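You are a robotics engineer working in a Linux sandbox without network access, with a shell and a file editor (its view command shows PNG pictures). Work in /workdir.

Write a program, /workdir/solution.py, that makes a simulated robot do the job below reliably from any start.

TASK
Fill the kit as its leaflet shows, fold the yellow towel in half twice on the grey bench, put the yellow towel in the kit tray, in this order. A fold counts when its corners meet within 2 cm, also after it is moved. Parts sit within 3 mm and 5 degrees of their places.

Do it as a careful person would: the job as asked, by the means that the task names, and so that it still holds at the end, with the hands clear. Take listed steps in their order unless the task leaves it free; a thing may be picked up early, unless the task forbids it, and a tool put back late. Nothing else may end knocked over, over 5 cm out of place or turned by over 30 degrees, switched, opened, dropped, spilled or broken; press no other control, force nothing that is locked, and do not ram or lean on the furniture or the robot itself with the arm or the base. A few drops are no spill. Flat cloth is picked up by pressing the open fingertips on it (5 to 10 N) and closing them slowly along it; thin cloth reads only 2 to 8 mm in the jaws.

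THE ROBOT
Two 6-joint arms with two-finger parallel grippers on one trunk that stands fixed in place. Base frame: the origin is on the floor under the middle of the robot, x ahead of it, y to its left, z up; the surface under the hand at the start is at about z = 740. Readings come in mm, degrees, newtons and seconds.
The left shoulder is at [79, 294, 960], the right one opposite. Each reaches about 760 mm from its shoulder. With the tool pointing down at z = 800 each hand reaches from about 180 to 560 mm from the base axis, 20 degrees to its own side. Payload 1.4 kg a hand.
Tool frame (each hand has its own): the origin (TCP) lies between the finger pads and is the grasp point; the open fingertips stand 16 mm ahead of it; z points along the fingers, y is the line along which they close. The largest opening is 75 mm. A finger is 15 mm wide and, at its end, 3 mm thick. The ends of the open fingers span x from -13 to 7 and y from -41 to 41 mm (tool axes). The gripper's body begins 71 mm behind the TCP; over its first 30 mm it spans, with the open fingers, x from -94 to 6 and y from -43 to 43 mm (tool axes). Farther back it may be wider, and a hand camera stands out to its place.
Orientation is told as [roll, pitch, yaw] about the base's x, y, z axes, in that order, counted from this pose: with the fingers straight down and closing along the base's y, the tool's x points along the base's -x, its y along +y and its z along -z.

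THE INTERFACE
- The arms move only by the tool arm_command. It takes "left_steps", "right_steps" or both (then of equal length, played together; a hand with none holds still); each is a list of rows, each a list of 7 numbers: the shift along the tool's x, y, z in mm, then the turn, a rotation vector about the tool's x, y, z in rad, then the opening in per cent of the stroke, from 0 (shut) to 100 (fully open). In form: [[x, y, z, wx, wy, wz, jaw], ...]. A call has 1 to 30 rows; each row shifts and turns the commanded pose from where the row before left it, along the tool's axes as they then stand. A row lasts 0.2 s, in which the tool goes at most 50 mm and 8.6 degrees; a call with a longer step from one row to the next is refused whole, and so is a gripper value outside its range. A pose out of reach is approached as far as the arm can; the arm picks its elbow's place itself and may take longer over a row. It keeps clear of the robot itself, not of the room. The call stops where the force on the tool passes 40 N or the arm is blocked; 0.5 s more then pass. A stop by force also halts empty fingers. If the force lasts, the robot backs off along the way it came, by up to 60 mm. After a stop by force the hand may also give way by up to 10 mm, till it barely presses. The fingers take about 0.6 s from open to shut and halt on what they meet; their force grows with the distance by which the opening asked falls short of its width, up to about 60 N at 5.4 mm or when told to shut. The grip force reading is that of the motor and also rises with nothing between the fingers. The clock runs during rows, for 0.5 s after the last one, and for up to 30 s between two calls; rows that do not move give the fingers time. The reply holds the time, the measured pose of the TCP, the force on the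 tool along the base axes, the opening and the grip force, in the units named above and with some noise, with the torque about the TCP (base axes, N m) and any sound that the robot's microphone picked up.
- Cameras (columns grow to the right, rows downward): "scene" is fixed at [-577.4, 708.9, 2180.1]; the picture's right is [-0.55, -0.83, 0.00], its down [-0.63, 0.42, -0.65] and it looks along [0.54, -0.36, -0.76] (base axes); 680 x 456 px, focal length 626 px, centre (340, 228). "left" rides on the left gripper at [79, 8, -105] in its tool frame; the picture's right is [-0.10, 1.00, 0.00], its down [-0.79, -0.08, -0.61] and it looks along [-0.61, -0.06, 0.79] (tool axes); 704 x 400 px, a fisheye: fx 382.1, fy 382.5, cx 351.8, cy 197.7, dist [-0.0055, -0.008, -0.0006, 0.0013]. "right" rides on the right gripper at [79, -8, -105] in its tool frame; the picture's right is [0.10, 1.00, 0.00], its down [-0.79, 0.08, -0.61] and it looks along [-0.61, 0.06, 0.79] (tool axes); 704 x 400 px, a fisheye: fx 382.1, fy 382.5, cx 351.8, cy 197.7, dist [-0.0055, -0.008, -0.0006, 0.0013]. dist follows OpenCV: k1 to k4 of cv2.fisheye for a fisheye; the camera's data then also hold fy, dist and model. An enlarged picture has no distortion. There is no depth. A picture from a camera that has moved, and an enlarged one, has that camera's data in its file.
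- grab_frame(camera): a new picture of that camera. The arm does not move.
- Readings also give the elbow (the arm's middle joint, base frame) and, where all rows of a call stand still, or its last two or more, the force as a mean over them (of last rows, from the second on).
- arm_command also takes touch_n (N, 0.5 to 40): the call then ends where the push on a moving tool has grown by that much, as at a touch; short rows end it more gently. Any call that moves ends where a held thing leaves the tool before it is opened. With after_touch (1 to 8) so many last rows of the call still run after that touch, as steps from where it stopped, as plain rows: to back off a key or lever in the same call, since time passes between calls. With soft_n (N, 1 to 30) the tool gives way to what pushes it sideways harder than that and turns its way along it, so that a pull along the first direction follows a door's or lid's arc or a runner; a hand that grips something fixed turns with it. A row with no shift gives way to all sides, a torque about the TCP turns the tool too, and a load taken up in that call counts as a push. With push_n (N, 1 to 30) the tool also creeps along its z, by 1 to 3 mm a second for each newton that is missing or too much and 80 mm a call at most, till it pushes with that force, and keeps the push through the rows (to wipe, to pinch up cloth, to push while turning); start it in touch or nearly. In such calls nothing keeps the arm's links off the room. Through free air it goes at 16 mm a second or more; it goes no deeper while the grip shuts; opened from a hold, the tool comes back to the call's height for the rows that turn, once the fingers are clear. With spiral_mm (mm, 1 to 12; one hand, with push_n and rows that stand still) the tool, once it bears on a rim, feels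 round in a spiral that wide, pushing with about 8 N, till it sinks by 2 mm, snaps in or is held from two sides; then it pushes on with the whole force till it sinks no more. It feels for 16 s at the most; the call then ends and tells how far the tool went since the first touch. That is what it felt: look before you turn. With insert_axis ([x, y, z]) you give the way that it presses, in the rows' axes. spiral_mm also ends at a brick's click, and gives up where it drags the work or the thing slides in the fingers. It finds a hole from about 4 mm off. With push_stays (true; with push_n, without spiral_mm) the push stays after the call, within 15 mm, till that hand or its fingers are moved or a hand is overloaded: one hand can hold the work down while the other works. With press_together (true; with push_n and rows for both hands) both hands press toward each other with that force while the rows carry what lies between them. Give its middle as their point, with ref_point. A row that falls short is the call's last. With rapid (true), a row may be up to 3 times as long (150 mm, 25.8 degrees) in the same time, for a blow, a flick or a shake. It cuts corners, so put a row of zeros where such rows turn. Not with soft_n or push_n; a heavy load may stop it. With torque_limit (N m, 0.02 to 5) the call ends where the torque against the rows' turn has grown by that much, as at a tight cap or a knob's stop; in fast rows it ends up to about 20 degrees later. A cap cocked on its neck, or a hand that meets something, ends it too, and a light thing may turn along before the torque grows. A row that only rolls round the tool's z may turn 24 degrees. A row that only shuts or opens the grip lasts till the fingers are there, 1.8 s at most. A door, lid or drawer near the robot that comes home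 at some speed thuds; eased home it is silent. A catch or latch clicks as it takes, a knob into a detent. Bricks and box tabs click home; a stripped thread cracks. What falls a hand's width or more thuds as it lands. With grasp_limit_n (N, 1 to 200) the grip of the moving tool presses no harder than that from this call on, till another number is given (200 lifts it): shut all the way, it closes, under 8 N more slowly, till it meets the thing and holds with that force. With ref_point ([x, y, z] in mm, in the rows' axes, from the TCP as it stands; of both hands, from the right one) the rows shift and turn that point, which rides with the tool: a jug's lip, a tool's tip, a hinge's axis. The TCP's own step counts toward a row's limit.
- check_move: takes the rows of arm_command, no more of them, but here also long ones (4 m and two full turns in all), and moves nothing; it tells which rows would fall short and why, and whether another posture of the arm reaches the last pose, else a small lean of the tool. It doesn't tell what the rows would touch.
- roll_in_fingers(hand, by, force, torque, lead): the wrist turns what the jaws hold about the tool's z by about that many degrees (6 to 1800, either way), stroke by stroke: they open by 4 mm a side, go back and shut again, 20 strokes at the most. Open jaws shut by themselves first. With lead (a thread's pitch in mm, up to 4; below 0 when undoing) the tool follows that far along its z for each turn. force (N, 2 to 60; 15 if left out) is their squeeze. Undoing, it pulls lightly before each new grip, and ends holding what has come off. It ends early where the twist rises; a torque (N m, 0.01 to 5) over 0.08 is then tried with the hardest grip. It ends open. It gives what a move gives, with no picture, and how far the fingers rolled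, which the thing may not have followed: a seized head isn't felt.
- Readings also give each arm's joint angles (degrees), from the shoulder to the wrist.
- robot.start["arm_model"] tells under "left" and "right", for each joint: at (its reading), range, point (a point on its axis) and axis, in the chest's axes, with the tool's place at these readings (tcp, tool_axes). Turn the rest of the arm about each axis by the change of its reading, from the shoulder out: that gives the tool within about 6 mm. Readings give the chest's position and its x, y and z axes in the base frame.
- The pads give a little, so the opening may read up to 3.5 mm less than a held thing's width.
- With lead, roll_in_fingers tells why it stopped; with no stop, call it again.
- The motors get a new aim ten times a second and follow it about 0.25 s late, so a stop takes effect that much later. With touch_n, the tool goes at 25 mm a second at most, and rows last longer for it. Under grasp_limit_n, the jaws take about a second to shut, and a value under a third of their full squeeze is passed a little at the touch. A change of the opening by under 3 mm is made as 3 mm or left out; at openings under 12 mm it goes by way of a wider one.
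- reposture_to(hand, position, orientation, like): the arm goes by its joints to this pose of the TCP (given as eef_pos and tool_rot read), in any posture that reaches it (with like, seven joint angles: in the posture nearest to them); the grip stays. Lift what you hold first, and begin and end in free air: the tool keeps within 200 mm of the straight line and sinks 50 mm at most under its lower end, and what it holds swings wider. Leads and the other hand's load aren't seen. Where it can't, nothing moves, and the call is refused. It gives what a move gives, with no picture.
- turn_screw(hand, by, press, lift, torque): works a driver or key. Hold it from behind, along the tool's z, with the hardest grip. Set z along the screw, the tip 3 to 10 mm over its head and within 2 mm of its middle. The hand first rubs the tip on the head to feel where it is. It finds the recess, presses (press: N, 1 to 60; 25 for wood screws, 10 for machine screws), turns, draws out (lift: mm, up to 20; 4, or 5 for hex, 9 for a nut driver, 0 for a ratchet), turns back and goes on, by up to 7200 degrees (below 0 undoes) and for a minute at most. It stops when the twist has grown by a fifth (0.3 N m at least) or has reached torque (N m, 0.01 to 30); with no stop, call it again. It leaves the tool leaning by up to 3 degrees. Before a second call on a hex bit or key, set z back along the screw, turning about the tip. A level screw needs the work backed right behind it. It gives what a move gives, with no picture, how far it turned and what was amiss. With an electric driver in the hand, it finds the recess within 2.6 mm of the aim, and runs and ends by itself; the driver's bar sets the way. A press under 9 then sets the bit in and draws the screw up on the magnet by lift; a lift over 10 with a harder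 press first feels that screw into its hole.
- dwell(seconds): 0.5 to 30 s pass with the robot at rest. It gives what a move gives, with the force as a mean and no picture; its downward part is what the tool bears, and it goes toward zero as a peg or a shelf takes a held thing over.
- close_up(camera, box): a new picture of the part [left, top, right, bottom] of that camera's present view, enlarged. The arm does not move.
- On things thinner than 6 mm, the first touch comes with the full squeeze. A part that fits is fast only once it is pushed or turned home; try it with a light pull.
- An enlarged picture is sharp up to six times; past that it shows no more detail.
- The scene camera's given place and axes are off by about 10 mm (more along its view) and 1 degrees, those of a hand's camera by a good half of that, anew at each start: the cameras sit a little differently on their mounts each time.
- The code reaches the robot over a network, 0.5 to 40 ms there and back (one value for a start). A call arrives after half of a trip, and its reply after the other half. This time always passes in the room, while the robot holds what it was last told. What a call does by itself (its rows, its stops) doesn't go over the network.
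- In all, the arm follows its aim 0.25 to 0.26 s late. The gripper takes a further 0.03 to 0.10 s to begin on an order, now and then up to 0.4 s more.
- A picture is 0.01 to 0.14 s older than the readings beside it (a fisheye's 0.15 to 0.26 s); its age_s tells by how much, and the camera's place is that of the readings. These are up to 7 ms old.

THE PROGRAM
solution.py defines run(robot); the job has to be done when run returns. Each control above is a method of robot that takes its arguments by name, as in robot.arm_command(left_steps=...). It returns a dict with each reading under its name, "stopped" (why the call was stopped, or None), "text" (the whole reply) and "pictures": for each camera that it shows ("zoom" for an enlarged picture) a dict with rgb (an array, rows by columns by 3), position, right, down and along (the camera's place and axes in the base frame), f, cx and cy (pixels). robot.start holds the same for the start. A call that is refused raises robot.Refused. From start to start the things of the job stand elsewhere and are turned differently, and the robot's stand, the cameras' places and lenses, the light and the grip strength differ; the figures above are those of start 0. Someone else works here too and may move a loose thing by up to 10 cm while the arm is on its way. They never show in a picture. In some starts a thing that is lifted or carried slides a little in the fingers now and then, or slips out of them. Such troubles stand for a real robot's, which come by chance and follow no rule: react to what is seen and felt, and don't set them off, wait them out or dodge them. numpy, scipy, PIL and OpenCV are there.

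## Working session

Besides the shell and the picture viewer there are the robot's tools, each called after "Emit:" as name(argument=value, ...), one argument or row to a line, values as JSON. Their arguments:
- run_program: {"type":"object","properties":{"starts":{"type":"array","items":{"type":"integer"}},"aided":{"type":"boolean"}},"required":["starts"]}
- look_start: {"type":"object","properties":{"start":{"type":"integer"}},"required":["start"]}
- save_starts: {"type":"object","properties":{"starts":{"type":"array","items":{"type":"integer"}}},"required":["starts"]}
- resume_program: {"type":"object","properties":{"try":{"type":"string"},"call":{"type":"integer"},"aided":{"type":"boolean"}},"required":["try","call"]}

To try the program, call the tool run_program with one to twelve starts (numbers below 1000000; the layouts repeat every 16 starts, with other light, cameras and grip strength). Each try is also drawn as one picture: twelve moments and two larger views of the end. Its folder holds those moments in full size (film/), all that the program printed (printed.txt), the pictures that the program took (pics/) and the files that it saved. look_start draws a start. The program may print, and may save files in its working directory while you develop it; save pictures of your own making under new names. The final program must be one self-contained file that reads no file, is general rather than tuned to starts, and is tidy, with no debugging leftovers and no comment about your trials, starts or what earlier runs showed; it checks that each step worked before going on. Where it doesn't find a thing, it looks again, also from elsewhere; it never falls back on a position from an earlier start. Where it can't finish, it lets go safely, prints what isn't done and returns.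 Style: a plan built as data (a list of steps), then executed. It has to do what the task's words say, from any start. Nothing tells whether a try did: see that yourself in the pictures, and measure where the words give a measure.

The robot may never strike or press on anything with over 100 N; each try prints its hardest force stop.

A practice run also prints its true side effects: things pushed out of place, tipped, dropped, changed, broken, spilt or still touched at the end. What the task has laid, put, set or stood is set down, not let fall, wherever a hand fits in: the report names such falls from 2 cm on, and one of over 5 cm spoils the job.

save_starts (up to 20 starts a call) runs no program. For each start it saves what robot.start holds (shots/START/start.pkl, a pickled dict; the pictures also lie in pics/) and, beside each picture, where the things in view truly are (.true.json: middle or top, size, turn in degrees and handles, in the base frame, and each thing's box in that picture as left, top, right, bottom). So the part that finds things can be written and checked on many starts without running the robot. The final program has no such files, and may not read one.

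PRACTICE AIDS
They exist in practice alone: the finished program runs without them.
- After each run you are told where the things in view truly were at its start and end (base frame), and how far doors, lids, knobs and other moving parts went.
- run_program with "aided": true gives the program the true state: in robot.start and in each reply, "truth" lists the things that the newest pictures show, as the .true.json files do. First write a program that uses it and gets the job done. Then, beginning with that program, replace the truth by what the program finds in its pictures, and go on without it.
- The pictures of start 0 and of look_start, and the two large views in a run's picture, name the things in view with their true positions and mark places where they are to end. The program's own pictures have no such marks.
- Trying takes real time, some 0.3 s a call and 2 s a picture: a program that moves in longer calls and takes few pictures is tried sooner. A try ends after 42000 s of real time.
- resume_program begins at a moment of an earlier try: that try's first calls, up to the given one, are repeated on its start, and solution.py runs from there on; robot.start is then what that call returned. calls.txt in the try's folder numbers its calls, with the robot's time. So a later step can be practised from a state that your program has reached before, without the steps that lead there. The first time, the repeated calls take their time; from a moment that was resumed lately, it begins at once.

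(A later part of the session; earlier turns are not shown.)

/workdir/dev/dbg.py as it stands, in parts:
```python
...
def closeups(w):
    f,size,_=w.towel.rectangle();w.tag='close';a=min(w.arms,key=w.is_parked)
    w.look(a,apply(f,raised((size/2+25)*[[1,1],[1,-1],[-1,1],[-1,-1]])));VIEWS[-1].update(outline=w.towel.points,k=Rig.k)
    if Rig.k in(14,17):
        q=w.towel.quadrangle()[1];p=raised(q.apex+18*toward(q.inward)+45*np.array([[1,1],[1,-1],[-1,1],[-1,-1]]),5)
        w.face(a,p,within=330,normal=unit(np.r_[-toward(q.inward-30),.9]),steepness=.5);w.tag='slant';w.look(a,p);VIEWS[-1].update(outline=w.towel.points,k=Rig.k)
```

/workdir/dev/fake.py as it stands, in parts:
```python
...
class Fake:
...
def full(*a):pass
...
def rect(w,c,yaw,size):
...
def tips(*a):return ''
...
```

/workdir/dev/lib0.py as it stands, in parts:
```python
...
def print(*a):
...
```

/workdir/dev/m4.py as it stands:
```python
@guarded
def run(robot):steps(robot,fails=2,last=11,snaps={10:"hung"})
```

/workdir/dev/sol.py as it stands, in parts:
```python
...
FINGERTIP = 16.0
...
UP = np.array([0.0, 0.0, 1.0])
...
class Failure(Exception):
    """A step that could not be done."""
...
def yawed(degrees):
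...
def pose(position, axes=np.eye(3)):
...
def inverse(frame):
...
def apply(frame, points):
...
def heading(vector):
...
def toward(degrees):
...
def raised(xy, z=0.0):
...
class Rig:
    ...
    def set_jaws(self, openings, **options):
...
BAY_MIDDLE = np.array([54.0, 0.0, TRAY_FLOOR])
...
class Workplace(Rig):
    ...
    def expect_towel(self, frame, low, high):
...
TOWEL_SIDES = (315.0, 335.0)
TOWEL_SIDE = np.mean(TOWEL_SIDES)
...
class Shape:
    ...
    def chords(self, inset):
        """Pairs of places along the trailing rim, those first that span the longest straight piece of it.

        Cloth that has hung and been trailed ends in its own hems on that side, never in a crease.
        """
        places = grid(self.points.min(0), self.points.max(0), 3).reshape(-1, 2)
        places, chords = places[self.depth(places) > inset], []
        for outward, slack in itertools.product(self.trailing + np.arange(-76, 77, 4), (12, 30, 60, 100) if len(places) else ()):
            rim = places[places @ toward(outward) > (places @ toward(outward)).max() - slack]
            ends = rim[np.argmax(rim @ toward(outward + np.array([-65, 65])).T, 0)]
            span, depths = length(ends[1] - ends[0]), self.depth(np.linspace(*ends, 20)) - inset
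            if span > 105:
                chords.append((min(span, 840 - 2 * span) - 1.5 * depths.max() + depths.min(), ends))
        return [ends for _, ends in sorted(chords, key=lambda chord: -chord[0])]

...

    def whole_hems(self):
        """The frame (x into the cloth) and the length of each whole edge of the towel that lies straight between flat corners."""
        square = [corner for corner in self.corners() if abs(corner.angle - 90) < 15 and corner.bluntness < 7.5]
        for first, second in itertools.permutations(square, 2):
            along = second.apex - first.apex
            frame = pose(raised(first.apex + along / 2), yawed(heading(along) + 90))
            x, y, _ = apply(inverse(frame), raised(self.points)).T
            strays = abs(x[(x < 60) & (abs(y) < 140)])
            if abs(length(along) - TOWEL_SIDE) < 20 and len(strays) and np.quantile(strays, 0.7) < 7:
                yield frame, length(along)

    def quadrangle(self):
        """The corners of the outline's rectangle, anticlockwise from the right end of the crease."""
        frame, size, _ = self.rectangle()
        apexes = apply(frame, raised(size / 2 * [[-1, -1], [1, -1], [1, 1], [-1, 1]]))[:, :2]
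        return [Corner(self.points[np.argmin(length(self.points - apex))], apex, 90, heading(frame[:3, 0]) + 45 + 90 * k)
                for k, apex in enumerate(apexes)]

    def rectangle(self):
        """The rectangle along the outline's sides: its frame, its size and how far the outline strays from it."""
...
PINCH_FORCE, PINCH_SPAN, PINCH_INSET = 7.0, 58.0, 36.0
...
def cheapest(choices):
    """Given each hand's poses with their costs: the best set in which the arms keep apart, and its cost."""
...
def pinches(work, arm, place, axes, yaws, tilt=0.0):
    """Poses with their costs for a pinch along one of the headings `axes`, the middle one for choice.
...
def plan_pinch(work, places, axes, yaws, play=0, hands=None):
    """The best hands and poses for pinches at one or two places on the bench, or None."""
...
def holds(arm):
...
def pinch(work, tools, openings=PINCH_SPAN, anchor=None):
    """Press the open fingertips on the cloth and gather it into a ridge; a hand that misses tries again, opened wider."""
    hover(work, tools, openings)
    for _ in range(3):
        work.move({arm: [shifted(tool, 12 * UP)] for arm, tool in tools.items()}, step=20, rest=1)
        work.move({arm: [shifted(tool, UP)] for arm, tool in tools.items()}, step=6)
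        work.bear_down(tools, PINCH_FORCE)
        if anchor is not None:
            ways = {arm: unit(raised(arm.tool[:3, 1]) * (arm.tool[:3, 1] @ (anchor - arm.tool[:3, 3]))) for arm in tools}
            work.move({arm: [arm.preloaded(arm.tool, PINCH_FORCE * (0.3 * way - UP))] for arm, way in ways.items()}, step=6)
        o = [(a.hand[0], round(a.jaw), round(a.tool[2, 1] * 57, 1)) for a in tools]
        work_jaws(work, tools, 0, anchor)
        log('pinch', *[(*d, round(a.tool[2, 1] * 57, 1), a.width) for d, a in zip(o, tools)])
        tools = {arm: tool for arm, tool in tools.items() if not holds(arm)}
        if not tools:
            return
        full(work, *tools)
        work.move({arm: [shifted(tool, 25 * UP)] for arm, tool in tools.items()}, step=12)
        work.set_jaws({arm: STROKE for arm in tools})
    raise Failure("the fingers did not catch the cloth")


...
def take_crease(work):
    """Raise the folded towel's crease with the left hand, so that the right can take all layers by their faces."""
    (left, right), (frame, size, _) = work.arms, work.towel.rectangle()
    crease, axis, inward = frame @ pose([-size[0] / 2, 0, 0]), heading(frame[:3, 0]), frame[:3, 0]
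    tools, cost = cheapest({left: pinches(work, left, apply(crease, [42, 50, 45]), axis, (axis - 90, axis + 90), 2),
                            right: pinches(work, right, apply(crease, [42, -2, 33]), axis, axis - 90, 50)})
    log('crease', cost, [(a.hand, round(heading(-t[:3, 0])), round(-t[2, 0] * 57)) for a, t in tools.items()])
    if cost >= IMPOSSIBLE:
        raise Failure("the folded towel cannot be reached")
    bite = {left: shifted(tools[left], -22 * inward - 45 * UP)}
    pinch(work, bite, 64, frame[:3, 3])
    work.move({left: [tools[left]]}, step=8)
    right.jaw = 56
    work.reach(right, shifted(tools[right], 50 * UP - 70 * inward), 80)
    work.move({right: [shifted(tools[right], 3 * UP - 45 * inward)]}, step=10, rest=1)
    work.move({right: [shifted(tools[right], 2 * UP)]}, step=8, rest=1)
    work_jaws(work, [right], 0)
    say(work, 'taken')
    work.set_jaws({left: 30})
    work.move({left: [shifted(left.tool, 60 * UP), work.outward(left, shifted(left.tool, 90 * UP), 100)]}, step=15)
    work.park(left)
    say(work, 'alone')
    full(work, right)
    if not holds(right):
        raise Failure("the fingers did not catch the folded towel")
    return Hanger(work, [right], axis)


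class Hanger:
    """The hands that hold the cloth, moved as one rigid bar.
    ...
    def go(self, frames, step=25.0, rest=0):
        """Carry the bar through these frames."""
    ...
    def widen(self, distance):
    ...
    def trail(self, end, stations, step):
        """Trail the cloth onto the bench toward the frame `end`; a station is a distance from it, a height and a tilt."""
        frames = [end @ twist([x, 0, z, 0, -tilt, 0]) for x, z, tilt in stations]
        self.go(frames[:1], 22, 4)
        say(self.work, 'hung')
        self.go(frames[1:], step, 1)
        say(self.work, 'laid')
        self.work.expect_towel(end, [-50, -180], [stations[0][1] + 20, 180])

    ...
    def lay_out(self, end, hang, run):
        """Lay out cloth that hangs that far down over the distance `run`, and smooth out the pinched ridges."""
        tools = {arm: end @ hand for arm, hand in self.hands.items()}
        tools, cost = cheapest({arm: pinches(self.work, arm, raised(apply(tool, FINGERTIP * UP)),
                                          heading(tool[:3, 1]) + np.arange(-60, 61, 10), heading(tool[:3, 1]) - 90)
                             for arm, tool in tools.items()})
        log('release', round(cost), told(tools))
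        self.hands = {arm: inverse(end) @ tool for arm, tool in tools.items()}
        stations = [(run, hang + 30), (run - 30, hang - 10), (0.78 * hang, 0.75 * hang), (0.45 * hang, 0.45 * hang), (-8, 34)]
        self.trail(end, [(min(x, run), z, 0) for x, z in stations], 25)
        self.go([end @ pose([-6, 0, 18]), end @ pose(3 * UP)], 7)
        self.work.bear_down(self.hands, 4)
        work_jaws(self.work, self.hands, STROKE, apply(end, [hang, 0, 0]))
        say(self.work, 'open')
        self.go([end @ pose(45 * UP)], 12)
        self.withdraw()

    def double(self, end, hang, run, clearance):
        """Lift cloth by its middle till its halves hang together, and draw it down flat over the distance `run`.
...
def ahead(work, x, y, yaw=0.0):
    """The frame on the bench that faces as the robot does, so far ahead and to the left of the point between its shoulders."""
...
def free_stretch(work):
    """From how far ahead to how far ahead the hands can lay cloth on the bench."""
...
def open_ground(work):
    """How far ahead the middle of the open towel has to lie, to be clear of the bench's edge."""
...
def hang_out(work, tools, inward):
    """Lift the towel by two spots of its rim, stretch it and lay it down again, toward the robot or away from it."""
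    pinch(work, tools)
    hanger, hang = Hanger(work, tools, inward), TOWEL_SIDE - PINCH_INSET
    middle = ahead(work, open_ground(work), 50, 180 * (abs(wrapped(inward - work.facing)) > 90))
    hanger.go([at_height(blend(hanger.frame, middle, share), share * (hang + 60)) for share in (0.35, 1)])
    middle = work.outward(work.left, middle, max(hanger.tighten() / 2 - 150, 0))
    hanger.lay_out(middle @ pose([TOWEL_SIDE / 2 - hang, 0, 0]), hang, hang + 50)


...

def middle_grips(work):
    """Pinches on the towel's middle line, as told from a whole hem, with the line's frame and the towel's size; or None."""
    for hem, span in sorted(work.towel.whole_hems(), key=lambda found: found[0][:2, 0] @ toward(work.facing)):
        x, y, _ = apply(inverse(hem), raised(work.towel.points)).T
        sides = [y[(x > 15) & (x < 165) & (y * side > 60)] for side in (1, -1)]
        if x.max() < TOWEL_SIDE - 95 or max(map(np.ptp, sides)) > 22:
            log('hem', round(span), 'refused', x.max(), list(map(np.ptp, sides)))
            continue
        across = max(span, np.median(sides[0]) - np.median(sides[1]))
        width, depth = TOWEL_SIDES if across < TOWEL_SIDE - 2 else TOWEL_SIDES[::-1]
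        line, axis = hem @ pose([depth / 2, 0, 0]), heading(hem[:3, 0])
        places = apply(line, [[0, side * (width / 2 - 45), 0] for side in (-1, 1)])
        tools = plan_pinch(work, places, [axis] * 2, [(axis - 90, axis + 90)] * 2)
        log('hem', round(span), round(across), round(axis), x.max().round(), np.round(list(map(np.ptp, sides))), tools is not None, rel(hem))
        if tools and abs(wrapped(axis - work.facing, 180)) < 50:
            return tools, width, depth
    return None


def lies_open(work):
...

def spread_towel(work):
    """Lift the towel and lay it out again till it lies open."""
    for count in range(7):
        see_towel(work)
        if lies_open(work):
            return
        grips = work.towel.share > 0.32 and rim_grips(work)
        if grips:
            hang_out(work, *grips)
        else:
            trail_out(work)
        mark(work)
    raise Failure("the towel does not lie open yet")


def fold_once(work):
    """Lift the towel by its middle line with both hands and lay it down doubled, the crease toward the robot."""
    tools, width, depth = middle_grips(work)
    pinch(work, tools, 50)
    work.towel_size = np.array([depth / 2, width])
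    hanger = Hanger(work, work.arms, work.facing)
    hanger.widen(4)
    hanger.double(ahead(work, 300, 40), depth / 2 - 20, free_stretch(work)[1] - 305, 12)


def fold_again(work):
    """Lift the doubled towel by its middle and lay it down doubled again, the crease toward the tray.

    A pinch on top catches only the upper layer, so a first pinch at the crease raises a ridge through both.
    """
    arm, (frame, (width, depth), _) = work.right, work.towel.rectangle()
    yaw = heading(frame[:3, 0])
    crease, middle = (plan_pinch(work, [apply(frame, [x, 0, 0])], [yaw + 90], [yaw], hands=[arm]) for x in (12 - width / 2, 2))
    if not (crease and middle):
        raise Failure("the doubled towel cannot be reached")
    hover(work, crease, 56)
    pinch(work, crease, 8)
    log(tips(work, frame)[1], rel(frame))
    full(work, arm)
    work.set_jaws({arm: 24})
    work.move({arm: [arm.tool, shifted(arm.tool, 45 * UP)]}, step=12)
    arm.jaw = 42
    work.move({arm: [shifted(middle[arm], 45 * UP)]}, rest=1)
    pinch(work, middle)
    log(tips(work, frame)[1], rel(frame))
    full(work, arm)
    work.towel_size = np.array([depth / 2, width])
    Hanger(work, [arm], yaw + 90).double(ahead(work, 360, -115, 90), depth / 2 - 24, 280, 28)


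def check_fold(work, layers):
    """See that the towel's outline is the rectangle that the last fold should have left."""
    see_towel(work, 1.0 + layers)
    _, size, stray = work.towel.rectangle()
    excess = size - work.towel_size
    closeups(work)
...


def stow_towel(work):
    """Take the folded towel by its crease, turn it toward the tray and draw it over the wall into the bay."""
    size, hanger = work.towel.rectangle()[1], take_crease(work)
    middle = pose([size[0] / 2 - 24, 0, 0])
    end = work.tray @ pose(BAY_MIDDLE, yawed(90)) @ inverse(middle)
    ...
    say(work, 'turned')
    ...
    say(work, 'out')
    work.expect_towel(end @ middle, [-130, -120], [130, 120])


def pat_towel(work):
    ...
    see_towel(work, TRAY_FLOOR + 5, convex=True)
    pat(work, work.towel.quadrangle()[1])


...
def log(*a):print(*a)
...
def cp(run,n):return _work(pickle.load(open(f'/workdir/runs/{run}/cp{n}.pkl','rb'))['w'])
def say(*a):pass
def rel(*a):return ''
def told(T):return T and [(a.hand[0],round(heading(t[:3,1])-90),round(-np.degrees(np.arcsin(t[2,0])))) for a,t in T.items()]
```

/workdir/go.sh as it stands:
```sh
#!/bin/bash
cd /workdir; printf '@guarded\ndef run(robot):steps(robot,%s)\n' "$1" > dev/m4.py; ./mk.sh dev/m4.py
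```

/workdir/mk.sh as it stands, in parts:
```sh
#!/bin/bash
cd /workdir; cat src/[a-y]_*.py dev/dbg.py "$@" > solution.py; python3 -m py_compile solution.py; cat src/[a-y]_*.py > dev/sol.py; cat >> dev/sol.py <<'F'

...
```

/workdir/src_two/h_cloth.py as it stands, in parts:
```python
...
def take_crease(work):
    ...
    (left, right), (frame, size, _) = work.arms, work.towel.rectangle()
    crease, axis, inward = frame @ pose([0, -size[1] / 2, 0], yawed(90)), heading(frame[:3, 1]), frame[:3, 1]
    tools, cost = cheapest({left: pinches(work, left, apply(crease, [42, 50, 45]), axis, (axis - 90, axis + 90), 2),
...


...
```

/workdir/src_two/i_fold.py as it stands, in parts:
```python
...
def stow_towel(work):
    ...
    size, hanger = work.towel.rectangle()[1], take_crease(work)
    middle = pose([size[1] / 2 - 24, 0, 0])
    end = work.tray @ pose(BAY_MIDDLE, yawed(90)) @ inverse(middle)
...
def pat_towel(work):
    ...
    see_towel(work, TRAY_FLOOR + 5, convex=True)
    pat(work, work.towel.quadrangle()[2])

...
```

```bash
cd /workdir; cp -r src src_c15; ./ed <<'EOF'
F('g').sub('''    def whole_hems(self):''','''    def quadrangle(self):''','')
F('g').rep("(12, 30, 60, 100) if len(places)","(8, 20, 40, 70) if len(places)")
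F('g').rep("chords.append((min(span, 840 - 2 * span) - 1.5 * depths.max() + depths.min(), ends))","chords.append((min(span, 840 - 2 * span) - 2.5 * depths.max() + depths.min(), ends))")
F('h').rep('''        tools = {arm: tool for arm, tool in tools.items() if not holds(arm)}
        if not tools:
''','''        wads = {arm: 0 for arm in tools if arm.width > 7}
        if wads:
            work.set_jaws(wads, grasp_limit_n=35)
            log('wad', *[a.width for a in wads])
        tools = {arm: tool for arm, tool in tools.items() if not holds(arm)}
        if not tools:
''')
F('h').rep('''        tools, cost = cheapest({arm: pinches(self.work, arm, raised(apply(tool, FINGERTIP * UP)),
                                          heading(tool[:3, 1]) + np.arange(-60, 61, 10), heading(tool[:3, 1]) - 90)
                             for arm, tool in tools.items()})
        log('release', round(cost), told(tools))
        self.hands = {arm: inverse(end) @ tool for arm, tool in tools.items()}
''','''        tools, cost = cheapest({arm: pinches(self.work, arm, raised(apply(tool, FINGERTIP * UP)),
                                             heading(tool[:3, 1]) + np.arange(-60, 61, 10), heading(tool[:3, 1]) - 90)
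                                for arm, tool in tools.items()})
        log('release', round(cost), told(tools))
        self.hands = {arm: inverse(beyond) @ tool for arm, tool in tools.items()}
''').rep('''        tools = {arm: end @ hand for arm, hand in self.hands.items()}
''','''        beyond = end @ pose([-30, 0, 0])
        tools = {arm: beyond @ hand for arm, hand in self.hands.items()}
''')
F('h').rep('''        self.go(frames[:1], 22, 4)
        say(self.work, 'hung')
''','''        self.go(frames[:1], 22, 4)
        say(self.work, 'hung')
''')
F('h').rep('''    crease, axis, inward = frame @ pose([-size[0] / 2, 0, 0]), heading(frame[:3, 0]), frame[:3, 0]''',
'''    crease, axis, inward = frame @ pose([0, -size[1] / 2, 0], yawed(90)), heading(frame[:3, 1]), frame[:3, 1]''')
F('i').rep('''    hanger, hang = Hanger(work, tools, inward), TOWEL_SIDE - PINCH_INSET
''','''    hanger, hang = Hanger(work, tools, inward), TOWEL_SIDE - 50
''').rep("middle @ pose([TOWEL_SIDE / 2 - hang, 0, 0]), hang, hang + 50)","middle @ pose([-100, 0, 0]), hang, hang + 50)").rep("share * (hang + 60)","share * (hang + 70)")
F('i').sub('def middle_grips(work):','def spread_towel','''def lies_open(work, tolerance):
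    """Whether the towel's outline is the full rectangle, but for a little slack where it was held."""
    _, (depth, width), stray = work.towel.rectangle()
    bluntness = np.array([corner.bluntness for corner in work.towel.quadrangle()])
    return (abs(width - TOWEL_SIDE) < 18 and abs(2 * TOWEL_SIDE - width - depth) < 2 * tolerance
            and stray < tolerance and max(bluntness * [1, 1.5, 1.5, 1]) < tolerance)


''')
F('i').rep("if lies_open(work):","if lies_open(work, 13 + count):")
F('i').sub('def fold_once(work):','def check_fold','''def fold_once(work):
    """Lift the towel by its middle line with both hands and lay it down doubled, the crease toward the robot."""
    frame, size, _ = work.towel.rectangle()
    width, depth = TOWEL_SIDES if size[1] < TOWEL_SIDE - 2 else TOWEL_SIDES[::-1]
    places, axis = apply(frame, [[(size[0] - depth) / 2, side * (width / 2 - 45), 0] for side in (-1, 1)]), heading(frame[:3, 0])
    tools = plan_pinch(work, places, [axis] * 2, [(axis - 90, axis + 90)] * 2)
    if tools is None:
        raise Failure("the open towel cannot be reached")
    pinch(work, tools, 50)
    log('F1', told(tools), tips(work, frame), rel(frame))
    work.towel_size = np.array([depth / 2, width])
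    hanger = Hanger(work, work.arms, work.facing)
    hanger.widen(4)
    hanger.double(ahead(work, open_ground(work) - 15, 110, 22) @ pose([-depth / 4, 0, 0]), depth / 2 - 20, 225, 12)


def fold_again(work):
    """Lift the doubled towel by its middle line and lay it down doubled again, the first crease toward the tray."""
    frame, (width, depth), _ = work.towel.rectangle()
    yaw = heading(frame[:3, 0])
    tools = plan_pinch(work, apply(frame, [[16 - width / 2, 0, 0], [width / 2 - 24, 0, 0]]), [yaw + 90] * 2, [yaw] * 2)
    if tools is None:
        raise Failure("the doubled towel cannot be reached")
    pinch(work, tools, (58, 46))
    log('F2', told(tools), tips(work, frame), rel(frame))
    full(work, *work.arms)
    work.towel_size = np.array([depth / 2, width])
    hanger = Hanger(work, work.arms, yaw - 90)
    hanger.widen(3)
    hanger.double(ahead(work, 305, 75, -25), depth / 2 - 22, 235, 18)


''')
F('i').rep("middle = pose([size[0] / 2 - 24, 0, 0])","middle = pose([size[1] / 2 - 24, 0, 0])").rep("work.expect_towel(end @ middle, [-130, -120], [130, 120])","work.expect_towel(work.tray @ pose(BAY_MIDDLE), [-120, -130], [120, 130])").rep("quadrangle()[1])","quadrangle()[2])")
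F('dev/dbg.py').rep("q=w.towel.quadrangle()[1]","q=w.towel.quadrangle()[2]").rep("-toward(q.inward-30)","-toward(q.inward+30)")
EOF
./go.sh 'fails=3'
cat > dev/r2.py <<'EOF'
exec(open('sol.py').read());exec(open('fake.py').read())
import sys,time
for run,n in (('131_start1',174),('131_start7',187))[:int(sys.argv[1])]:
    w=cp(run,n);w.robot=Fake(w);print(run,open_ground(w),free_stretch(w))
    rect(w,ahead(w,open_ground(w),40)[:2,3],w.facing,(315,335));fold_once(w)
    c=ahead(w,open_ground(w)-15,110,22);rect(w,c[:2,3],w.facing+22,(157,335));fold_again(w)
    c=ahead(w,305,75,-25)@pose([84,0,0]);rect(w,c[:2,3],w.facing-25,(168,157));stow_towel(w)
EOF
cd dev; time python3 r2.py 1 | cut -c1-130
```

```text
131_start1 360 (255, 550)
13 apart 504 | [-221  574  201] (65, 0) sl 12 rm 10 | [  16 -200   81] (90, 0) sl 17 rm 10
15 apart 271 | [ 13 283  81] (90, 0) sl 12 rm 10 | [  16 -200   81] (90, 0) sl 35 rm 10
8 apart 32 | [ 19 163  54] (90, 0) sl 13 rm 10 | [ 15 -79  54] (90, 0) sl 32 rm 10
4 apart 35 | [ 14 164   8] (90, 0) sl 13 rm 10 | [ 13 -81   8] (90, 0) sl 35 rm 10
2 apart 35 | [ 14 164  -3] (90, 0) sl 13 rm 7 | [ 13 -81  -3] (90, 0) sl 41 rm 7
6 apart 35 | [ 14 164  -3] (90, 0) sl 13 rm 7 | [ 13 -81  -3] (90, 0) sl 42 rm 7
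13 apart 35 | [ 14 164  -3] (90, 0) sl 13 rm 7 | [ 13 -81  -3] (90, 0) sl 42 rm 7
pinch ('r', 50, np.float64(0.4), np.float64(0.4), 4) ('l', 50, np.float64(0.5), np.float64(0.5), 4)
F1 [('r', 90, 0), ('l', 90, 0)]  
13 apart 40 | [ 15 167 166] (90, 0) sl 13 rm 8 | [ 15 -83 166] (90, 0) sl 11 rm 6
14 apart 36 | [ 91 284 148] (-248, 0) sl 9 rm 7 | [183  52 144] (-248, 0) sl 13 rm 10
-- hung
23 apart 51 | [-118  198    8] (-258, -5) sl 7 rm 5 | [-27 -34   6] (-248, 0) sl 22 rm 8
-- laid
2 apart 61 | [-118  198    8] (-258, -5) sl 7 rm 5 | [-27 -34   6] (-248, 0) sl 43 rm 8
4 apart 74 | [-150  186   35] (-253, -7) sl 7 rm 5 | [-59 -47  36] (-248, 0) sl 36 rm 10
8 apart 111 | [-167  227  110] (-248, 0) sl 6 rm 4 | [-40 -88 109] (-248, 0) sl 30 rm 10
2 apart 129 | [-167  227  110] (-248, 0) sl 6 rm 4 | [-40 -88 109] (-248, 0) sl 30 rm 10
-- free
22 apart 122 | [-167  227  110] (-248, 0) sl 6 rm 4 | [-55 -32  86] (22, 42) sl 30 rm 10
19 apart 124 | [ 48 252  84] (22, -12) sl 3 rm 1 | [-55 -32  86] (22, 42) sl 42 rm 10
8 apart 33 | [ 51 131  56] (22, -12) sl 7 rm 5 | [-56  90  58] (22, 42) sl 46 rm 8
4 apart 34 | [ 49 132  11] (22, -12) sl 10 rm 8 | [-57  88  12] (22, 42) sl 64 rm 5
2 apart 35 | [ 49 132   0] (22, -12) sl 15 rm 7 | [-57  87   1] (22, 42) sl 64 rm 5
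10 apart 37 | [ 49 133  -4] (22, -12) sl 16 rm 3 | [-62  82  -4] (22, 40) sl 64 rm 2
15 apart 37 | [ 49 133  -4] (22, -12) sl 16 rm 3 | [-62  82  -4] (22, 40) sl 64 rm 2
pinch ('r', 58, np.float64(-0.9), np.float64(-0.9), 4) ('l', 46, np.float64(0.6), np.float64(0.6), 4)
F2 [('r', 22, 42), ('l', 22, -12)]  
15 apart 37 | [ 51 134 179] (21, -10) sl 13 rm 3 | [-63  83 179] (22, 41) sl 58 rm -8
18 apart 42 | [203  33 161] (62, -9) sl 14 rm 10 | [149 -80 161] (63, 40) sl 44 rm 10
-- hung
24 apart 36 | [-15 135   6] (62, -8) sl 9 rm 6 | [-64  25  12] (62, 37) sl 40 rm 9
-- laid
2 apart 38 | [-15 135   6] (62, -8) sl 32 rm 6 | [-64  25  12] (62, 37) sl 41 rm 9
4 apart 36 | [-45 150  35] (62, -8) sl 24 rm 10 | [-96  39  38] (62, 35) sl 39 rm 10
8 apart 64 | [-24 189 109] (62, -12) sl 27 rm 10 | [-114   -4  114] (62, 41) sl 31 rm 4
2 apart 126 | [-24 189 109] (62, -12) sl 27 rm 10 | [-114   -4  114] (62, 41) sl 39 rm 10
-- free
crease 48.20861122925318 [('left', -26, 23), ('right', -25, 0)]
27 apart 124 | [-24 189 109] (62, -12) sl 27 rm 10 | [-213 -570  203] (-65, 0) sl 13 rm 10
21 apart 341 | [-33  12  84] (-25, 24) sl 27 rm 10 | [-213 -570  203] (-65, 0) sl 13 rm 10
3 apart 342 | [-34  12  54] (-25, 24) sl 60 rm 10 | [-213 -570  203] (-65, 0) sl 13 rm 10
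4 apart 345 | [-34  12  11] (-25, 24) sl 66 rm 10 | [-213 -570  203] (-65, 0) sl 13 rm 10
2 apart 352 | [-34  12   0] (-25, 24) sl 68 rm 7 | [-213 -570  203] (-65, 0) sl 13 rm 10
8 apart 353 | [-34  12   0] (-25, 24) sl 68 rm 7 | [-213 -570  203] (-65, 0) sl 13 rm 10
3 apart 353 | [-34  12   0] (-25, 24) sl 68 rm 7 | [-213 -570  203] (-65, 0) sl 13 rm 10
16 apart 353 | [-34  12   0] (-25, 24) sl 68 rm 7 | [-213 -570  203] (-65, 0) sl 13 rm 10
pinch ('l', 64, np.float64(2.2), np.float64(2.2), 4)
11 apart 353 | [-21  28  52] (-25, 24) sl 65 rm 7 | [-213 -570  203] (-65, 0) sl 13 rm 10
24 apart 56 | [-21  28  52] (-25, 24) sl 66 rm 10 | [ -8 -54  80] (-26, -1) sl 13 rm 10
7 apart 45 | [-21  28  52] (-25, 24) sl 66 rm 10 | [  7 -30  35] (-25, 0) sl 45 rm 10
7 apart 30 | [-21  28  52] (-25, 24) sl 66 rm 10 | [25 10 33] (-25, 0) sl 49 rm 10
14 apart 30 | [-21  28  52] (-25, 24) sl 66 rm 10 | [25 10 33] (-25, 0) sl 56 rm 10
-- taken
2 apart 30 | [-21  28  52] (-25, 24) sl 66 rm 10 | [25 10 33] (-25, 0) sl 56 rm 10
12 apart 33 | [-25 130 142] (-25, 24) sl 53 rm 10 | [25 10 33] (-25, 0) sl 56 rm 10
23 apart 140 | [-221  575  204] (65, 0) sl 11 rm 9 | [25 10 33] (-25, 0) sl 56 rm 10
-- alone
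16 apart 431 | [-221  575  204] (65, 0) sl 11 rm 9 | [ 62 -93  36] (-2, 0) sl 39 rm 10
-- turned
29 apart 536 | [-221  575  204] (65, 0) sl 11 rm 9 | [  55 -353   29] (-2, 0) sl 5 rm 3
6 apart 613 | [-221  575  204] (65, 0) sl 11 rm 9 | [  57 -344   40] (-1, 0) sl 5 rm 3
12 apart 609 | [-221  575  204] (65, 0) sl 11 rm 9 | [  56 -423   89] (-2, 0) sl 7 rm 5
-- out
real	0m3.888s
user	0m3.645s
sys	0m0.413s
```

```bash
cd /workdir; ./go.sh 'fails=3,snaps={13:"hung"}'
```

```text
(no output)
```

Emit:
run_program(
  starts=[0,1,3,4,6,7,10,11,12,13,14,15],
  aided=true,
)

```text
start 0: the program ran to its end; ended at 1225 s after 515 calls; force stops 0; side effects: none; picture: runs/134_start0/film.png
truly, at the start (base frame, mm): red plum stamp middle [372.0, -189.0, 760.0], turned 6.0 degrees; blue wave stamp middle [398.0, -303.0, 760.0], turned 167.0 degrees; green pine stamp middle [606.0, -168.0, 760.0], turned 37.0 degrees; purple iris stamp middle [316.0, -292.0, 760.0], turned 147.0 degrees; red ink jar middle [464.0, -340.0, 760.0], turned 137.0 degrees; blue ink jar middle [444.0, -231.0, 760.0], turned 59.0 degrees; green ink jar middle [509.0, -223.0, 760.0], turned 87.0 degrees; yellow towel middle [476.0, 320.0, 761.0], its own corners [[503.0, 335.0, 741.0], [512.0, 238.0, 748.0], [498.0, 262.0, 789.0], [377.0, 364.0, 741.0]], 28% lying open; grey bench top [585.0, 180.0, 740.0], turned 90.0 degrees; kit tray top [499.0, -5.0, 745.0], turned 90.0 degrees; kit tray middle [445.0, -5.0, 753.0], turned -90.0 degrees
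truly, at the end (base frame, mm): red plum stamp middle [310.0, 69.0, 765.0], turned -89.0 degrees; blue wave stamp middle [310.0, 17.0, 765.0], turned -89.0 degrees; green pine stamp middle [311.0, -35.0, 765.0], turned -89.0 degrees; purple iris stamp middle [311.0, -88.0, 765.0], turned -89.0 degrees; red ink jar middle [361.0, 55.0, 765.0], turned -119.0 degrees; blue ink jar middle [361.0, -8.0, 765.0], turned -16.0 degrees; green ink jar middle [361.0, -73.0, 765.0], turned 72.0 degrees; yellow towel middle [481.0, -12.0, 754.0], its own corners [[551.0, 80.0, 746.0], [528.0, 86.0, 746.0], [547.0, 54.0, 756.0], [548.0, 53.0, 768.0]], 26% lying open; grey bench top [585.0, 180.0, 740.0], turned 90.0 degrees; kit tray top [500.0, -8.0, 745.0], turned 90.0 degrees

start 1: the program ran to its end; ended at 1792 s after 695 calls; force stops 0; side effects: none; picture: runs/134_start1/film.png
truly, at the start (base frame, mm): red plum stamp middle [551.0, -199.0, 760.0], turned -67.0 degrees; blue wave stamp middle [334.0, -167.0, 760.0], turned 156.0 degrees; green pine stamp middle [480.0, -362.0, 760.0], turned -59.0 degrees; purple iris stamp middle [310.0, -283.0, 760.0], turned 82.0 degrees; red ink jar middle [302.0, -226.0, 760.0], turned -63.0 degrees; blue ink jar middle [540.0, -277.0, 760.0], turned -150.0 degrees; green ink jar middle [447.0, -282.0, 760.0], turned 86.0 degrees; yellow towel middle [399.0, 375.0, 759.0], its own corners [[425.0, 394.0, 741.0], [435.0, 286.0, 743.0], [425.0, 311.0, 793.0], [273.0, 464.0, 741.0]], 28% lying open; grey bench top [535.0, 180.0, 740.0], turned 90.0 degrees; kit tray top [449.0, -5.0, 745.0], turned 90.0 degrees; kit tray middle [395.0, -5.0, 753.0], turned -90.0 degrees
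truly, at the end (base frame, mm): red plum stamp middle [263.0, -221.0, 765.0], turned -92.0 degrees; blue wave stamp middle [261.0, -273.0, 765.0], turned -92.0 degrees; green pine stamp middle [260.0, -325.0, 765.0], turned -92.0 degrees; purple iris stamp middle [258.0, -377.0, 765.0], turned -91.0 degrees; red ink jar middle [313.0, -235.0, 765.0], turned 10.0 degrees; blue ink jar middle [311.0, -301.0, 765.0], turned 133.0 degrees; green ink jar middle [310.0, -363.0, 765.0], turned 8.0 degrees; yellow towel middle [385.0, 100.0, 743.0], its own corners [[418.0, 272.0, 741.0], [516.0, -23.0, 741.0], [513.0, -9.0, 741.0], [367.0, 258.0, 754.0]], 54% lying open; grey bench top [535.0, 180.0, 740.0], turned 90.0 degrees; kit tray top [451.0, -303.0, 745.0], turned 89.0 degrees; kit tray middle [397.0, -302.0, 753.0], turned -91.0 degrees; kit leaflet middle [724.0, -20.0, 873.0], turned -85.0 degrees

start 3: the program ran to its end; ended at 1521 s after 717 calls; force stops 0; side effects: none; picture: runs/134_start3/film.png
truly, at the start (base frame, mm): red plum stamp middle [469.0, -462.0, 760.0], turned 153.0 degrees; blue wave stamp middle [343.0, -427.0, 760.0], turned -110.0 degrees; green pine stamp middle [434.0, -355.0, 760.0], turned -116.0 degrees; purple iris stamp middle [275.0, -371.0, 760.0], turned -157.0 degrees; red ink jar middle [602.0, -404.0, 760.0], turned 125.0 degrees; blue ink jar middle [350.0, -339.0, 760.0], turned 105.0 degrees; green ink jar middle [608.0, -285.0, 760.0], turned 156.0 degrees; yellow towel middle [365.0, 190.0, 760.0], its own corners [[384.0, 218.0, 741.0], [400.0, 116.0, 745.0], [392.0, 127.0, 783.0], [249.0, 248.0, 741.0]], 27% lying open; grey bench top [535.0, 30.0, 740.0], turned 90.0 degrees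; kit tray top [449.0, -155.0, 745.0], turned 90.0 degrees; kit tray middle [395.0, -155.0, 753.0], turned -90.0 degrees
truly, at the end (base frame, mm): red plum stamp middle [264.0, -316.0, 765.0], turned -90.0 degrees; blue wave stamp middle [264.0, -368.0, 765.0], turned -90.0 degrees; green pine stamp middle [263.0, -420.0, 765.0], turned -90.0 degrees; purple iris stamp middle [262.0, -472.0, 765.0], turned -91.0 degrees; red ink jar middle [315.0, -330.0, 765.0], turned -40.0 degrees; blue ink jar middle [314.0, -394.0, 765.0], turned 28.0 degrees; green ink jar middle [313.0, -458.0, 765.0], turned -86.0 degrees; yellow towel middle [410.0, 101.0, 744.0], its own corners [[529.0, -42.0, 741.0], [486.0, 2.0, 742.0], [420.0, 278.0, 741.0], [427.0, 272.0, 741.0]], 48% lying open; grey bench top [535.0, 30.0, 740.0], turned 90.0 degrees; kit tray top [453.0, -396.0, 745.0], turned 90.0 degrees; kit tray middle [399.0, -396.0, 753.0], turned -90.0 degrees

start 4: the program ran to its end; ended at 1536 s after 604 calls; force stops 0; side effects: none; picture: runs/134_start4/film.png
truly, at the start (base frame, mm): red plum stamp middle [222.0, -255.0, 760.0], turned -29.0 degrees; blue wave stamp middle [512.0, -288.0, 760.0], turned -136.0 degrees; green pine stamp middle [409.0, -389.0, 760.0], turned -167.0 degrees; purple iris stamp middle [223.0, -311.0, 760.0], turned 173.0 degrees; red ink jar middle [353.0, -318.0, 760.0], turned -147.0 degrees; blue ink jar middle [319.0, -389.0, 760.0], turned -154.0 degrees; green ink jar middle [565.0, -317.0, 760.0], turned -4.0 degrees; yellow towel middle [437.0, 305.0, 761.0], its own corners [[471.0, 307.0, 741.0], [433.0, 221.0, 749.0], [431.0, 230.0, 781.0], [374.0, 445.0, 741.0]], 29% lying open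; grey bench top [535.0, 80.0, 740.0], turned 90.0 degrees; kit tray top [449.0, -105.0, 745.0], turned 90.0 degrees; kit tray middle [395.0, -105.0, 753.0], turned -90.0 degrees
truly, at the end (base frame, mm): red plum stamp middle [266.0, -310.0, 765.0], turned -91.0 degrees; blue wave stamp middle [265.0, -363.0, 765.0], turned -91.0 degrees; green pine stamp middle [264.0, -414.0, 765.0], turned -91.0 degrees; purple iris stamp middle [263.0, -467.0, 765.0], turned -91.0 degrees; red ink jar middle [316.0, -326.0, 765.0], turned 168.0 degrees; blue ink jar middle [315.0, -389.0, 765.0], turned -96.0 degrees; green ink jar middle [314.0, -454.0, 765.0], turned 70.0 degrees; yellow towel middle [406.0, 109.0, 743.0], its own corners [[519.0, -25.0, 745.0], [429.0, 260.0, 741.0], [421.0, 292.0, 745.0], [548.0, 11.0, 741.0]], 54% lying open; grey bench top [535.0, 80.0, 740.0], turned 90.0 degrees; kit tray top [454.0, -391.0, 745.0], turned 89.0 degrees; kit tray middle [400.0, -391.0, 753.0], turned -91.0 degrees

start 6: the program ran to its end; ended at 745 s after 347 calls; force stops 0; side effects: none; picture: runs/134_start6/film.png
truly, at the start (base frame, mm): red plum stamp middle [323.0, -384.0, 760.0], turned 69.0 degrees; blue wave stamp middle [600.0, -374.0, 760.0], turned -72.0 degrees; green pine stamp middle [373.0, -404.0, 760.0], turned 176.0 degrees; purple iris stamp middle [329.0, -480.0, 760.0], turned 167.0 degrees; red ink jar middle [482.0, -445.0, 760.0], turned 16.0 degrees; blue ink jar middle [387.0, -516.0, 760.0], turned 17.0 degrees; green ink jar middle [554.0, -443.0, 760.0], turned 67.0 degrees; yellow towel middle [415.0, 136.0, 760.0], its own corners [[443.0, 154.0, 741.0], [408.0, 50.0, 752.0], [431.0, 61.0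, 792.0], [341.0, 261.0, 741.0]], 26% lying open; grey bench top [585.0, -20.0, 740.0], turned 90.0 degrees; kit tray top [499.0, -205.0, 745.0], turned 90.0 degrees; kit tray middle [445.0, -205.0, 753.0], turned -90.0 degrees
truly, at the end (base frame, mm): red plum stamp middle [310.0, -324.0, 765.0], turned -90.0 degrees; blue wave stamp middle [310.0, -376.0, 765.0], turned -90.0 degrees; green pine stamp middle [310.0, -428.0, 765.0], turned -91.0 degrees; purple iris stamp middle [310.0, -480.0, 765.0], turned -91.0 degrees; red ink jar middle [362.0, -339.0, 765.0], turned 1.0 degrees; blue ink jar middle [362.0, -402.0, 765.0], turned 46.0 degrees; green ink jar middle [361.0, -466.0, 765.0], turned -173.0 degrees; yellow towel middle [399.0, 43.0, 751.0], its own corners [[500.0, 53.0, 759.0], [508.0, 32.0, 743.0], [508.0, 44.0, 743.0], [499.0, 50.0, 741.0]], 22% lying open; grey bench top [585.0, -20.0, 740.0], turned 90.0 degrees; kit tray top [501.0, -403.0, 745.0], turned 90.0 degrees; kit leaflet middle [780.0, -172.0, 873.0], turned -94.0 degrees; kit tray middle [447.0, -403.0, 753.0], turned -90.0 degrees

start 7: the program ran to its end; ended at 1307 s after 542 calls; force stops 0; side effects: none; picture: runs/134_start7/film.png
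truly, at the start (base frame, mm): red plum stamp middle [451.0, -370.0, 760.0], turned 154.0 degrees; blue wave stamp middle [568.0, -199.0, 760.0], turned -55.0 degrees; green pine stamp middle [654.0, -255.0, 760.0], turned 27.0 degrees; purple iris stamp middle [410.0, -156.0, 760.0], turned -72.0 degrees; red ink jar middle [733.0, -232.0, 760.0], turned -146.0 degrees; blue ink jar middle [547.0, -281.0, 760.0], turned 126.0 degrees; green ink jar middle [435.0, -262.0, 760.0], turned 105.0 degrees; yellow towel middle [435.0, 380.0, 759.0], its own corners [[459.0, 392.0, 741.0], [424.0, 289.0, 741.0], [448.0, 324.0, 782.0], [360.0, 477.0, 741.0]], 24% lying open; grey bench top [635.0, 180.0, 740.0], turned 90.0 degrees; kit tray top [549.0, -5.0, 745.0], turned 90.0 degrees; kit tray middle [495.0, -5.0, 753.0], turned -90.0 degrees
truly, at the end (base frame, mm): red plum stamp middle [364.0, -223.0, 765.0], turned -90.0 degrees; blue wave stamp middle [364.0, -275.0, 765.0], turned -90.0 degrees; green pine stamp middle [364.0, -327.0, 765.0], turned -90.0 degrees; purple iris stamp middle [363.0, -380.0, 765.0], turned -90.0 degrees; red ink jar middle [415.0, -238.0, 765.0], turned -146.0 degrees; blue ink jar middle [415.0, -301.0, 765.0], turned -147.0 degrees; green ink jar middle [414.0, -367.0, 765.0], turned 28.0 degrees; yellow towel middle [439.0, 25.0, 746.0], its own corners [[541.0, 76.0, 745.0], [539.0, -5.0, 741.0], [527.0, 14.0, 741.0], [538.0, 70.0, 745.0]], 30% lying open; grey bench top [635.0, 180.0, 740.0], turned 90.0 degrees; kit tray top [553.0, -302.0, 745.0], turned 90.0 degrees; kit leaflet middle [834.0, 150.0, 873.0], turned -84.0 degrees; kit tray middle [499.0, -302.0, 753.0], turned -90.0 degrees

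start 10: the program ran to its end; ended at 837 s after 398 calls; force stops 0; side effects: none; picture: runs/134_start10/film.png
truly, at the start (base frame, mm): red plum stamp middle [310.0, -403.0, 760.0], turned -28.0 degrees; blue wave stamp middle [598.0, -376.0, 760.0], turned -109.0 degrees; green pine stamp middle [544.0, -471.0, 760.0], turned -115.0 degrees; purple iris stamp middle [427.0, -497.0, 760.0], turned 57.0 degrees; red ink jar middle [487.0, -341.0, 760.0], turned 179.0 degrees; blue ink jar middle [467.0, -406.0, 760.0], turned -47.0 degrees; green ink jar middle [683.0, -385.0, 760.0], turned 134.0 degrees; yellow towel middle [446.0, 258.0, 761.0], its own corners [[474.0, 273.0, 741.0], [459.0, 171.0, 755.0], [434.0, 174.0, 765.0], [379.0, 389.0, 741.0]], 27% lying open; grey bench top [585.0, 30.0, 740.0], turned 90.0 degrees; kit tray top [499.0, -155.0, 745.0], turned 90.0 degrees; kit tray middle [445.0, -155.0, 753.0], turned -90.0 degrees
truly, at the end (base frame, mm): red plum stamp middle [309.0, -85.0, 765.0], turned -88.0 degrees; blue wave stamp middle [311.0, -137.0, 765.0], turned -89.0 degrees; green pine stamp middle [311.0, -189.0, 765.0], turned -89.0 degrees; purple iris stamp middle [312.0, -241.0, 765.0], turned -89.0 degrees; red ink jar middle [361.0, -97.0, 765.0], turned 134.0 degrees; blue ink jar middle [362.0, -161.0, 765.0], turned -107.0 degrees; green ink jar middle [363.0, -225.0, 765.0], turned 119.0 degrees; yellow towel middle [486.0, -165.0, 754.0], its own corners [[583.0, -114.0, 751.0], [588.0, -135.0, 750.0], [586.0, -130.0, 746.0], [559.0, -101.0, 754.0]], 25% lying open; grey bench top [585.0, 30.0, 740.0], turned 90.0 degrees; kit tray top [501.0, -158.0, 745.0], turned 91.0 degrees

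start 11: the program ran to its end; ended at 1626 s after 646 calls; force stops 0; side effects: none; picture: runs/134_start11/film.png
truly, at the start (base frame, mm): red plum stamp middle [572.0, -308.0, 760.0], turned -174.0 degrees; blue wave stamp middle [640.0, -223.0, 760.0], turned 39.0 degrees; green pine stamp middle [423.0, -368.0, 760.0], turned 5.0 degrees; purple iris stamp middle [440.0, -276.0, 760.0], turned 77.0 degrees; red ink jar middle [359.0, -236.0, 760.0], turned 89.0 degrees; blue ink jar middle [669.0, -369.0, 760.0], turned 170.0 degrees; green ink jar middle [510.0, -262.0, 760.0], turned -135.0 degrees; yellow towel middle [484.0, 264.0, 761.0], its own corners [[507.0, 295.0, 741.0], [512.0, 177.0, 745.0], [497.0, 196.0, 800.0], [373.0, 349.0, 741.0]], 26% lying open; grey bench top [635.0, 130.0, 740.0], turned 90.0 degrees; kit tray top [549.0, -55.0, 745.0], turned 90.0 degrees; kit tray middle [495.0, -55.0, 753.0], turned -90.0 degrees
truly, at the end (base frame, mm): red plum stamp middle [365.0, -273.0, 765.0], turned -90.0 degrees; blue wave stamp middle [365.0, -325.0, 765.0], turned -90.0 degrees; green pine stamp middle [364.0, -377.0, 765.0], turned -90.0 degrees; purple iris stamp middle [364.0, -430.0, 765.0], turned -90.0 degrees; red ink jar middle [415.0, -289.0, 765.0], turned 104.0 degrees; blue ink jar middle [415.0, -351.0, 765.0], turned 170.0 degrees; green ink jar middle [414.0, -416.0, 765.0], turned -120.0 degrees; yellow towel middle [516.0, 190.0, 749.0], its own corners [[605.0, 145.0, 741.0], [633.0, 196.0, 741.0], [593.0, 234.0, 746.0], [351.0, 177.0, 747.0]], 48% lying open; grey bench top [635.0, 130.0, 740.0], turned 90.0 degrees; kit tray top [554.0, -352.0, 745.0], turned 90.0 degrees; kit tray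 middle [500.0, -352.0, 753.0], turned -90.0 degrees; kit leaflet middle [816.0, -100.0, 873.0], turned -90.0 degrees

start 12: the program ran to its end; ended at 1808 s after 711 calls; force stops 0; side effects: kit towel is still touched; picture: runs/134_start12/film.png
truly, at the start (base frame, mm): red plum stamp middle [544.0, -384.0, 760.0], turned -145.0 degrees; blue wave stamp middle [236.0, -366.0, 760.0], turned -152.0 degrees; green pine stamp middle [437.0, -390.0, 760.0], turned 10.0 degrees; purple iris stamp middle [486.0, -334.0, 760.0], turned -20.0 degrees; red ink jar middle [313.0, -261.0, 760.0], turned 162.0 degrees; blue ink jar middle [334.0, -370.0, 760.0], turned -70.0 degrees; green ink jar middle [480.0, -277.0, 760.0], turned 2.0 degrees; yellow towel middle [368.0, 324.0, 759.0], its own corners [[394.0, 341.0, 741.0], [380.0, 239.0, 746.0], [397.0, 271.0, 793.0], [275.0, 432.0, 741.0]], 26% lying open; grey bench top [535.0, 80.0, 740.0], turned 90.0 degrees; kit tray top [449.0, -105.0, 745.0], turned 90.0 degrees; kit tray middle [395.0, -105.0, 753.0], turned -90.0 degrees
truly, at the end (base frame, mm): red plum stamp middle [264.0, -319.0, 765.0], turned -91.0 degrees; blue wave stamp middle [263.0, -371.0, 765.0], turned -91.0 degrees; green pine stamp middle [262.0, -423.0, 765.0], turned -91.0 degrees; yellow towel middle [389.0, 95.0, 743.0], its own corners [[380.0, 275.0, 741.0], [386.0, 259.0, 756.0], [520.0, -21.0, 743.0], [496.0, -21.0, 745.0]], 49% lying open; grey bench top [535.0, 80.0, 740.0], turned 90.0 degrees; kit tray top [453.0, -400.0, 745.0], turned 89.0 degrees; kit leaflet middle [728.0, -167.0, 873.0], turned -96.0 degrees

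start 13: the program ran to its end; ended at 1744 s after 696 calls; force stops 0; side effects: none; picture: runs/134_start13/film.png
truly, at the start (base frame, mm): red plum stamp middle [718.0, -157.0, 760.0], turned -113.0 degrees; blue wave stamp middle [350.0, -208.0, 760.0], turned 11.0 degrees; green pine stamp middle [687.0, -241.0, 760.0], turned -31.0 degrees; purple iris stamp middle [463.0, -267.0, 760.0], turned -54.0 degrees; red ink jar middle [565.0, -260.0, 760.0], turned 40.0 degrees; blue ink jar middle [496.0, -368.0, 760.0], turned 31.0 degrees; green ink jar middle [362.0, -284.0, 760.0], turned -12.0 degrees; yellow towel middle [428.0, 282.0, 761.0], its own corners [[457.0, 287.0, 741.0], [433.0, 188.0, 755.0], [425.0, 210.0, 794.0], [332.0, 401.0, 741.0]], 28% lying open; grey bench top [585.0, 130.0, 740.0], turned 90.0 degrees; kit tray top [499.0, -55.0, 745.0], turned 90.0 degrees; kit tray middle [445.0, -55.0, 753.0], turned -90.0 degrees
truly, at the end (base frame, mm): red plum stamp middle [314.0, -273.0, 765.0], turned -91.0 degrees; blue wave stamp middle [313.0, -325.0, 765.0], turned -91.0 degrees; green pine stamp middle [312.0, -377.0, 765.0], turned -91.0 degrees; purple iris stamp middle [311.0, -430.0, 765.0], turned -91.0 degrees; red ink jar middle [364.0, -288.0, 765.0], turned 141.0 degrees; blue ink jar middle [363.0, -353.0, 765.0], turned 122.0 degrees; green ink jar middle [362.0, -417.0, 765.0], turned -15.0 degrees; yellow towel middle [467.0, 44.0, 747.0], its own corners [[552.0, 64.0, 742.0], [507.0, 52.0, 741.0], [417.0, -49.0, 741.0], [252.0, 67.0, 741.0]], 63% lying open; grey bench top [585.0, 130.0, 740.0], turned 90.0 degrees; kit tray top [502.0, -353.0, 745.0], turned 89.0 degrees; kit leaflet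 middle [816.0, 95.0, 873.0], turned -89.0 degrees; kit tray middle [448.0, -353.0, 753.0], turned -91.0 degrees

start 14: the program ran to its end; ended at 986 s after 414 calls; force stops 0; side effects: none; picture: runs/134_start14/film.png
truly, at the start (base frame, mm): red plum stamp middle [508.0, -364.0, 760.0], turned 20.0 degrees; blue wave stamp middle [716.0, -202.0, 760.0], turned -113.0 degrees; green pine stamp middle [366.0, -326.0, 760.0], turned -123.0 degrees; purple iris stamp middle [332.0, -246.0, 760.0], turned 19.0 degrees; red ink jar middle [454.0, -298.0, 760.0], turned 61.0 degrees; blue ink jar middle [425.0, -220.0, 760.0], turned 34.0 degrees; green ink jar middle [284.0, -323.0, 760.0], turned 16.0 degrees; yellow towel middle [472.0, 237.0, 761.0], its own corners [[501.0, 253.0, 742.0], [480.0, 156.0, 746.0], [487.0, 171.0, 790.0], [400.0, 325.0, 741.0]], 25% lying open; grey bench top [585.0, 130.0, 740.0], turned 90.0 degrees; kit tray top [499.0, -55.0, 745.0], turned 90.0 degrees; kit tray middle [445.0, -55.0, 753.0], turned -90.0 degrees
truly, at the end (base frame, mm): red plum stamp middle [313.0, -270.0, 765.0], turned -91.0 degrees; blue wave stamp middle [312.0, -322.0, 765.0], turned -91.0 degrees; green pine stamp middle [310.0, -374.0, 765.0], turned -91.0 degrees; purple iris stamp middle [309.0, -427.0, 765.0], turned -91.0 degrees; red ink jar middle [363.0, -284.0, 765.0], turned -31.0 degrees; blue ink jar middle [362.0, -349.0, 765.0], turned -88.0 degrees; green ink jar middle [360.0, -412.0, 765.0], turned 134.0 degrees; yellow towel middle [401.0, 102.0, 742.0], its own corners [[532.0, -23.0, 742.0], [528.0, -28.0, 741.0], [407.0, 279.0, 741.0], [410.0, 276.0, 753.0]], 52% lying open; grey bench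 top [585.0, 130.0, 740.0], turned 90.0 degrees; kit tray top [501.0, -351.0, 745.0], turned 89.0 degrees; kit tray middle [447.0, -350.0, 753.0], turned -91.0 degrees

start 15: the program ran to its end; ended at 1616 s after 648 calls; force stops 0; side effects: none; picture: runs/134_start15/film.png
truly, at the start (base frame, mm): red plum stamp middle [614.0, -334.0, 760.0], turned -79.0 degrees; blue wave stamp middle [350.0, -277.0, 760.0], turned 97.0 degrees; green pine stamp middle [711.0, -236.0, 760.0], turned -129.0 degrees; purple iris stamp middle [368.0, -354.0, 760.0], turned -96.0 degrees; red ink jar middle [537.0, -265.0, 760.0], turned 67.0 degrees; blue ink jar middle [427.0, -309.0, 760.0], turned 27.0 degrees; green ink jar middle [475.0, -469.0, 760.0], turned 50.0 degrees; yellow towel middle [439.0, 262.0, 761.0], its own corners [[463.0, 266.0, 741.0], [458.0, 172.0, 743.0], [462.0, 208.0, 787.0], [337.0, 334.0, 741.0]], 27% lying open; grey bench top [635.0, 80.0, 740.0], turned 90.0 degrees; kit tray top [549.0, -105.0, 745.0], turned 90.0 degrees; kit tray middle [495.0, -105.0, 753.0], turned -90.0 degrees
truly, at the end (base frame, mm): red plum stamp middle [365.0, -317.0, 765.0], turned -91.0 degrees; blue wave stamp middle [364.0, -368.0, 765.0], turned -91.0 degrees; green pine stamp middle [363.0, -420.0, 765.0], turned -90.0 degrees; purple iris stamp middle [363.0, -473.0, 765.0], turned -91.0 degrees; red ink jar middle [415.0, -332.0, 765.0], turned 21.0 degrees; blue ink jar middle [415.0, -395.0, 765.0], turned -79.0 degrees; green ink jar middle [413.0, -460.0, 765.0], turned 168.0 degrees; yellow towel middle [436.0, 24.0, 749.0], its own corners [[537.0, 77.0, 746.0], [481.0, 18.0, 746.0], [517.0, -49.0, 760.0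], [537.0, 77.0, 751.0]], 29% lying open; grey bench top [635.0, 80.0, 740.0], turned 90.0 degrees; kit tray top [554.0, -397.0, 745.0], turned 89.0 degrees; kit leaflet middle [852.0, 1.0, 873.0], turned -92.0 degrees; kit tray middle [500.0, -396.0, 753.0], turned -91.0 degrees
```

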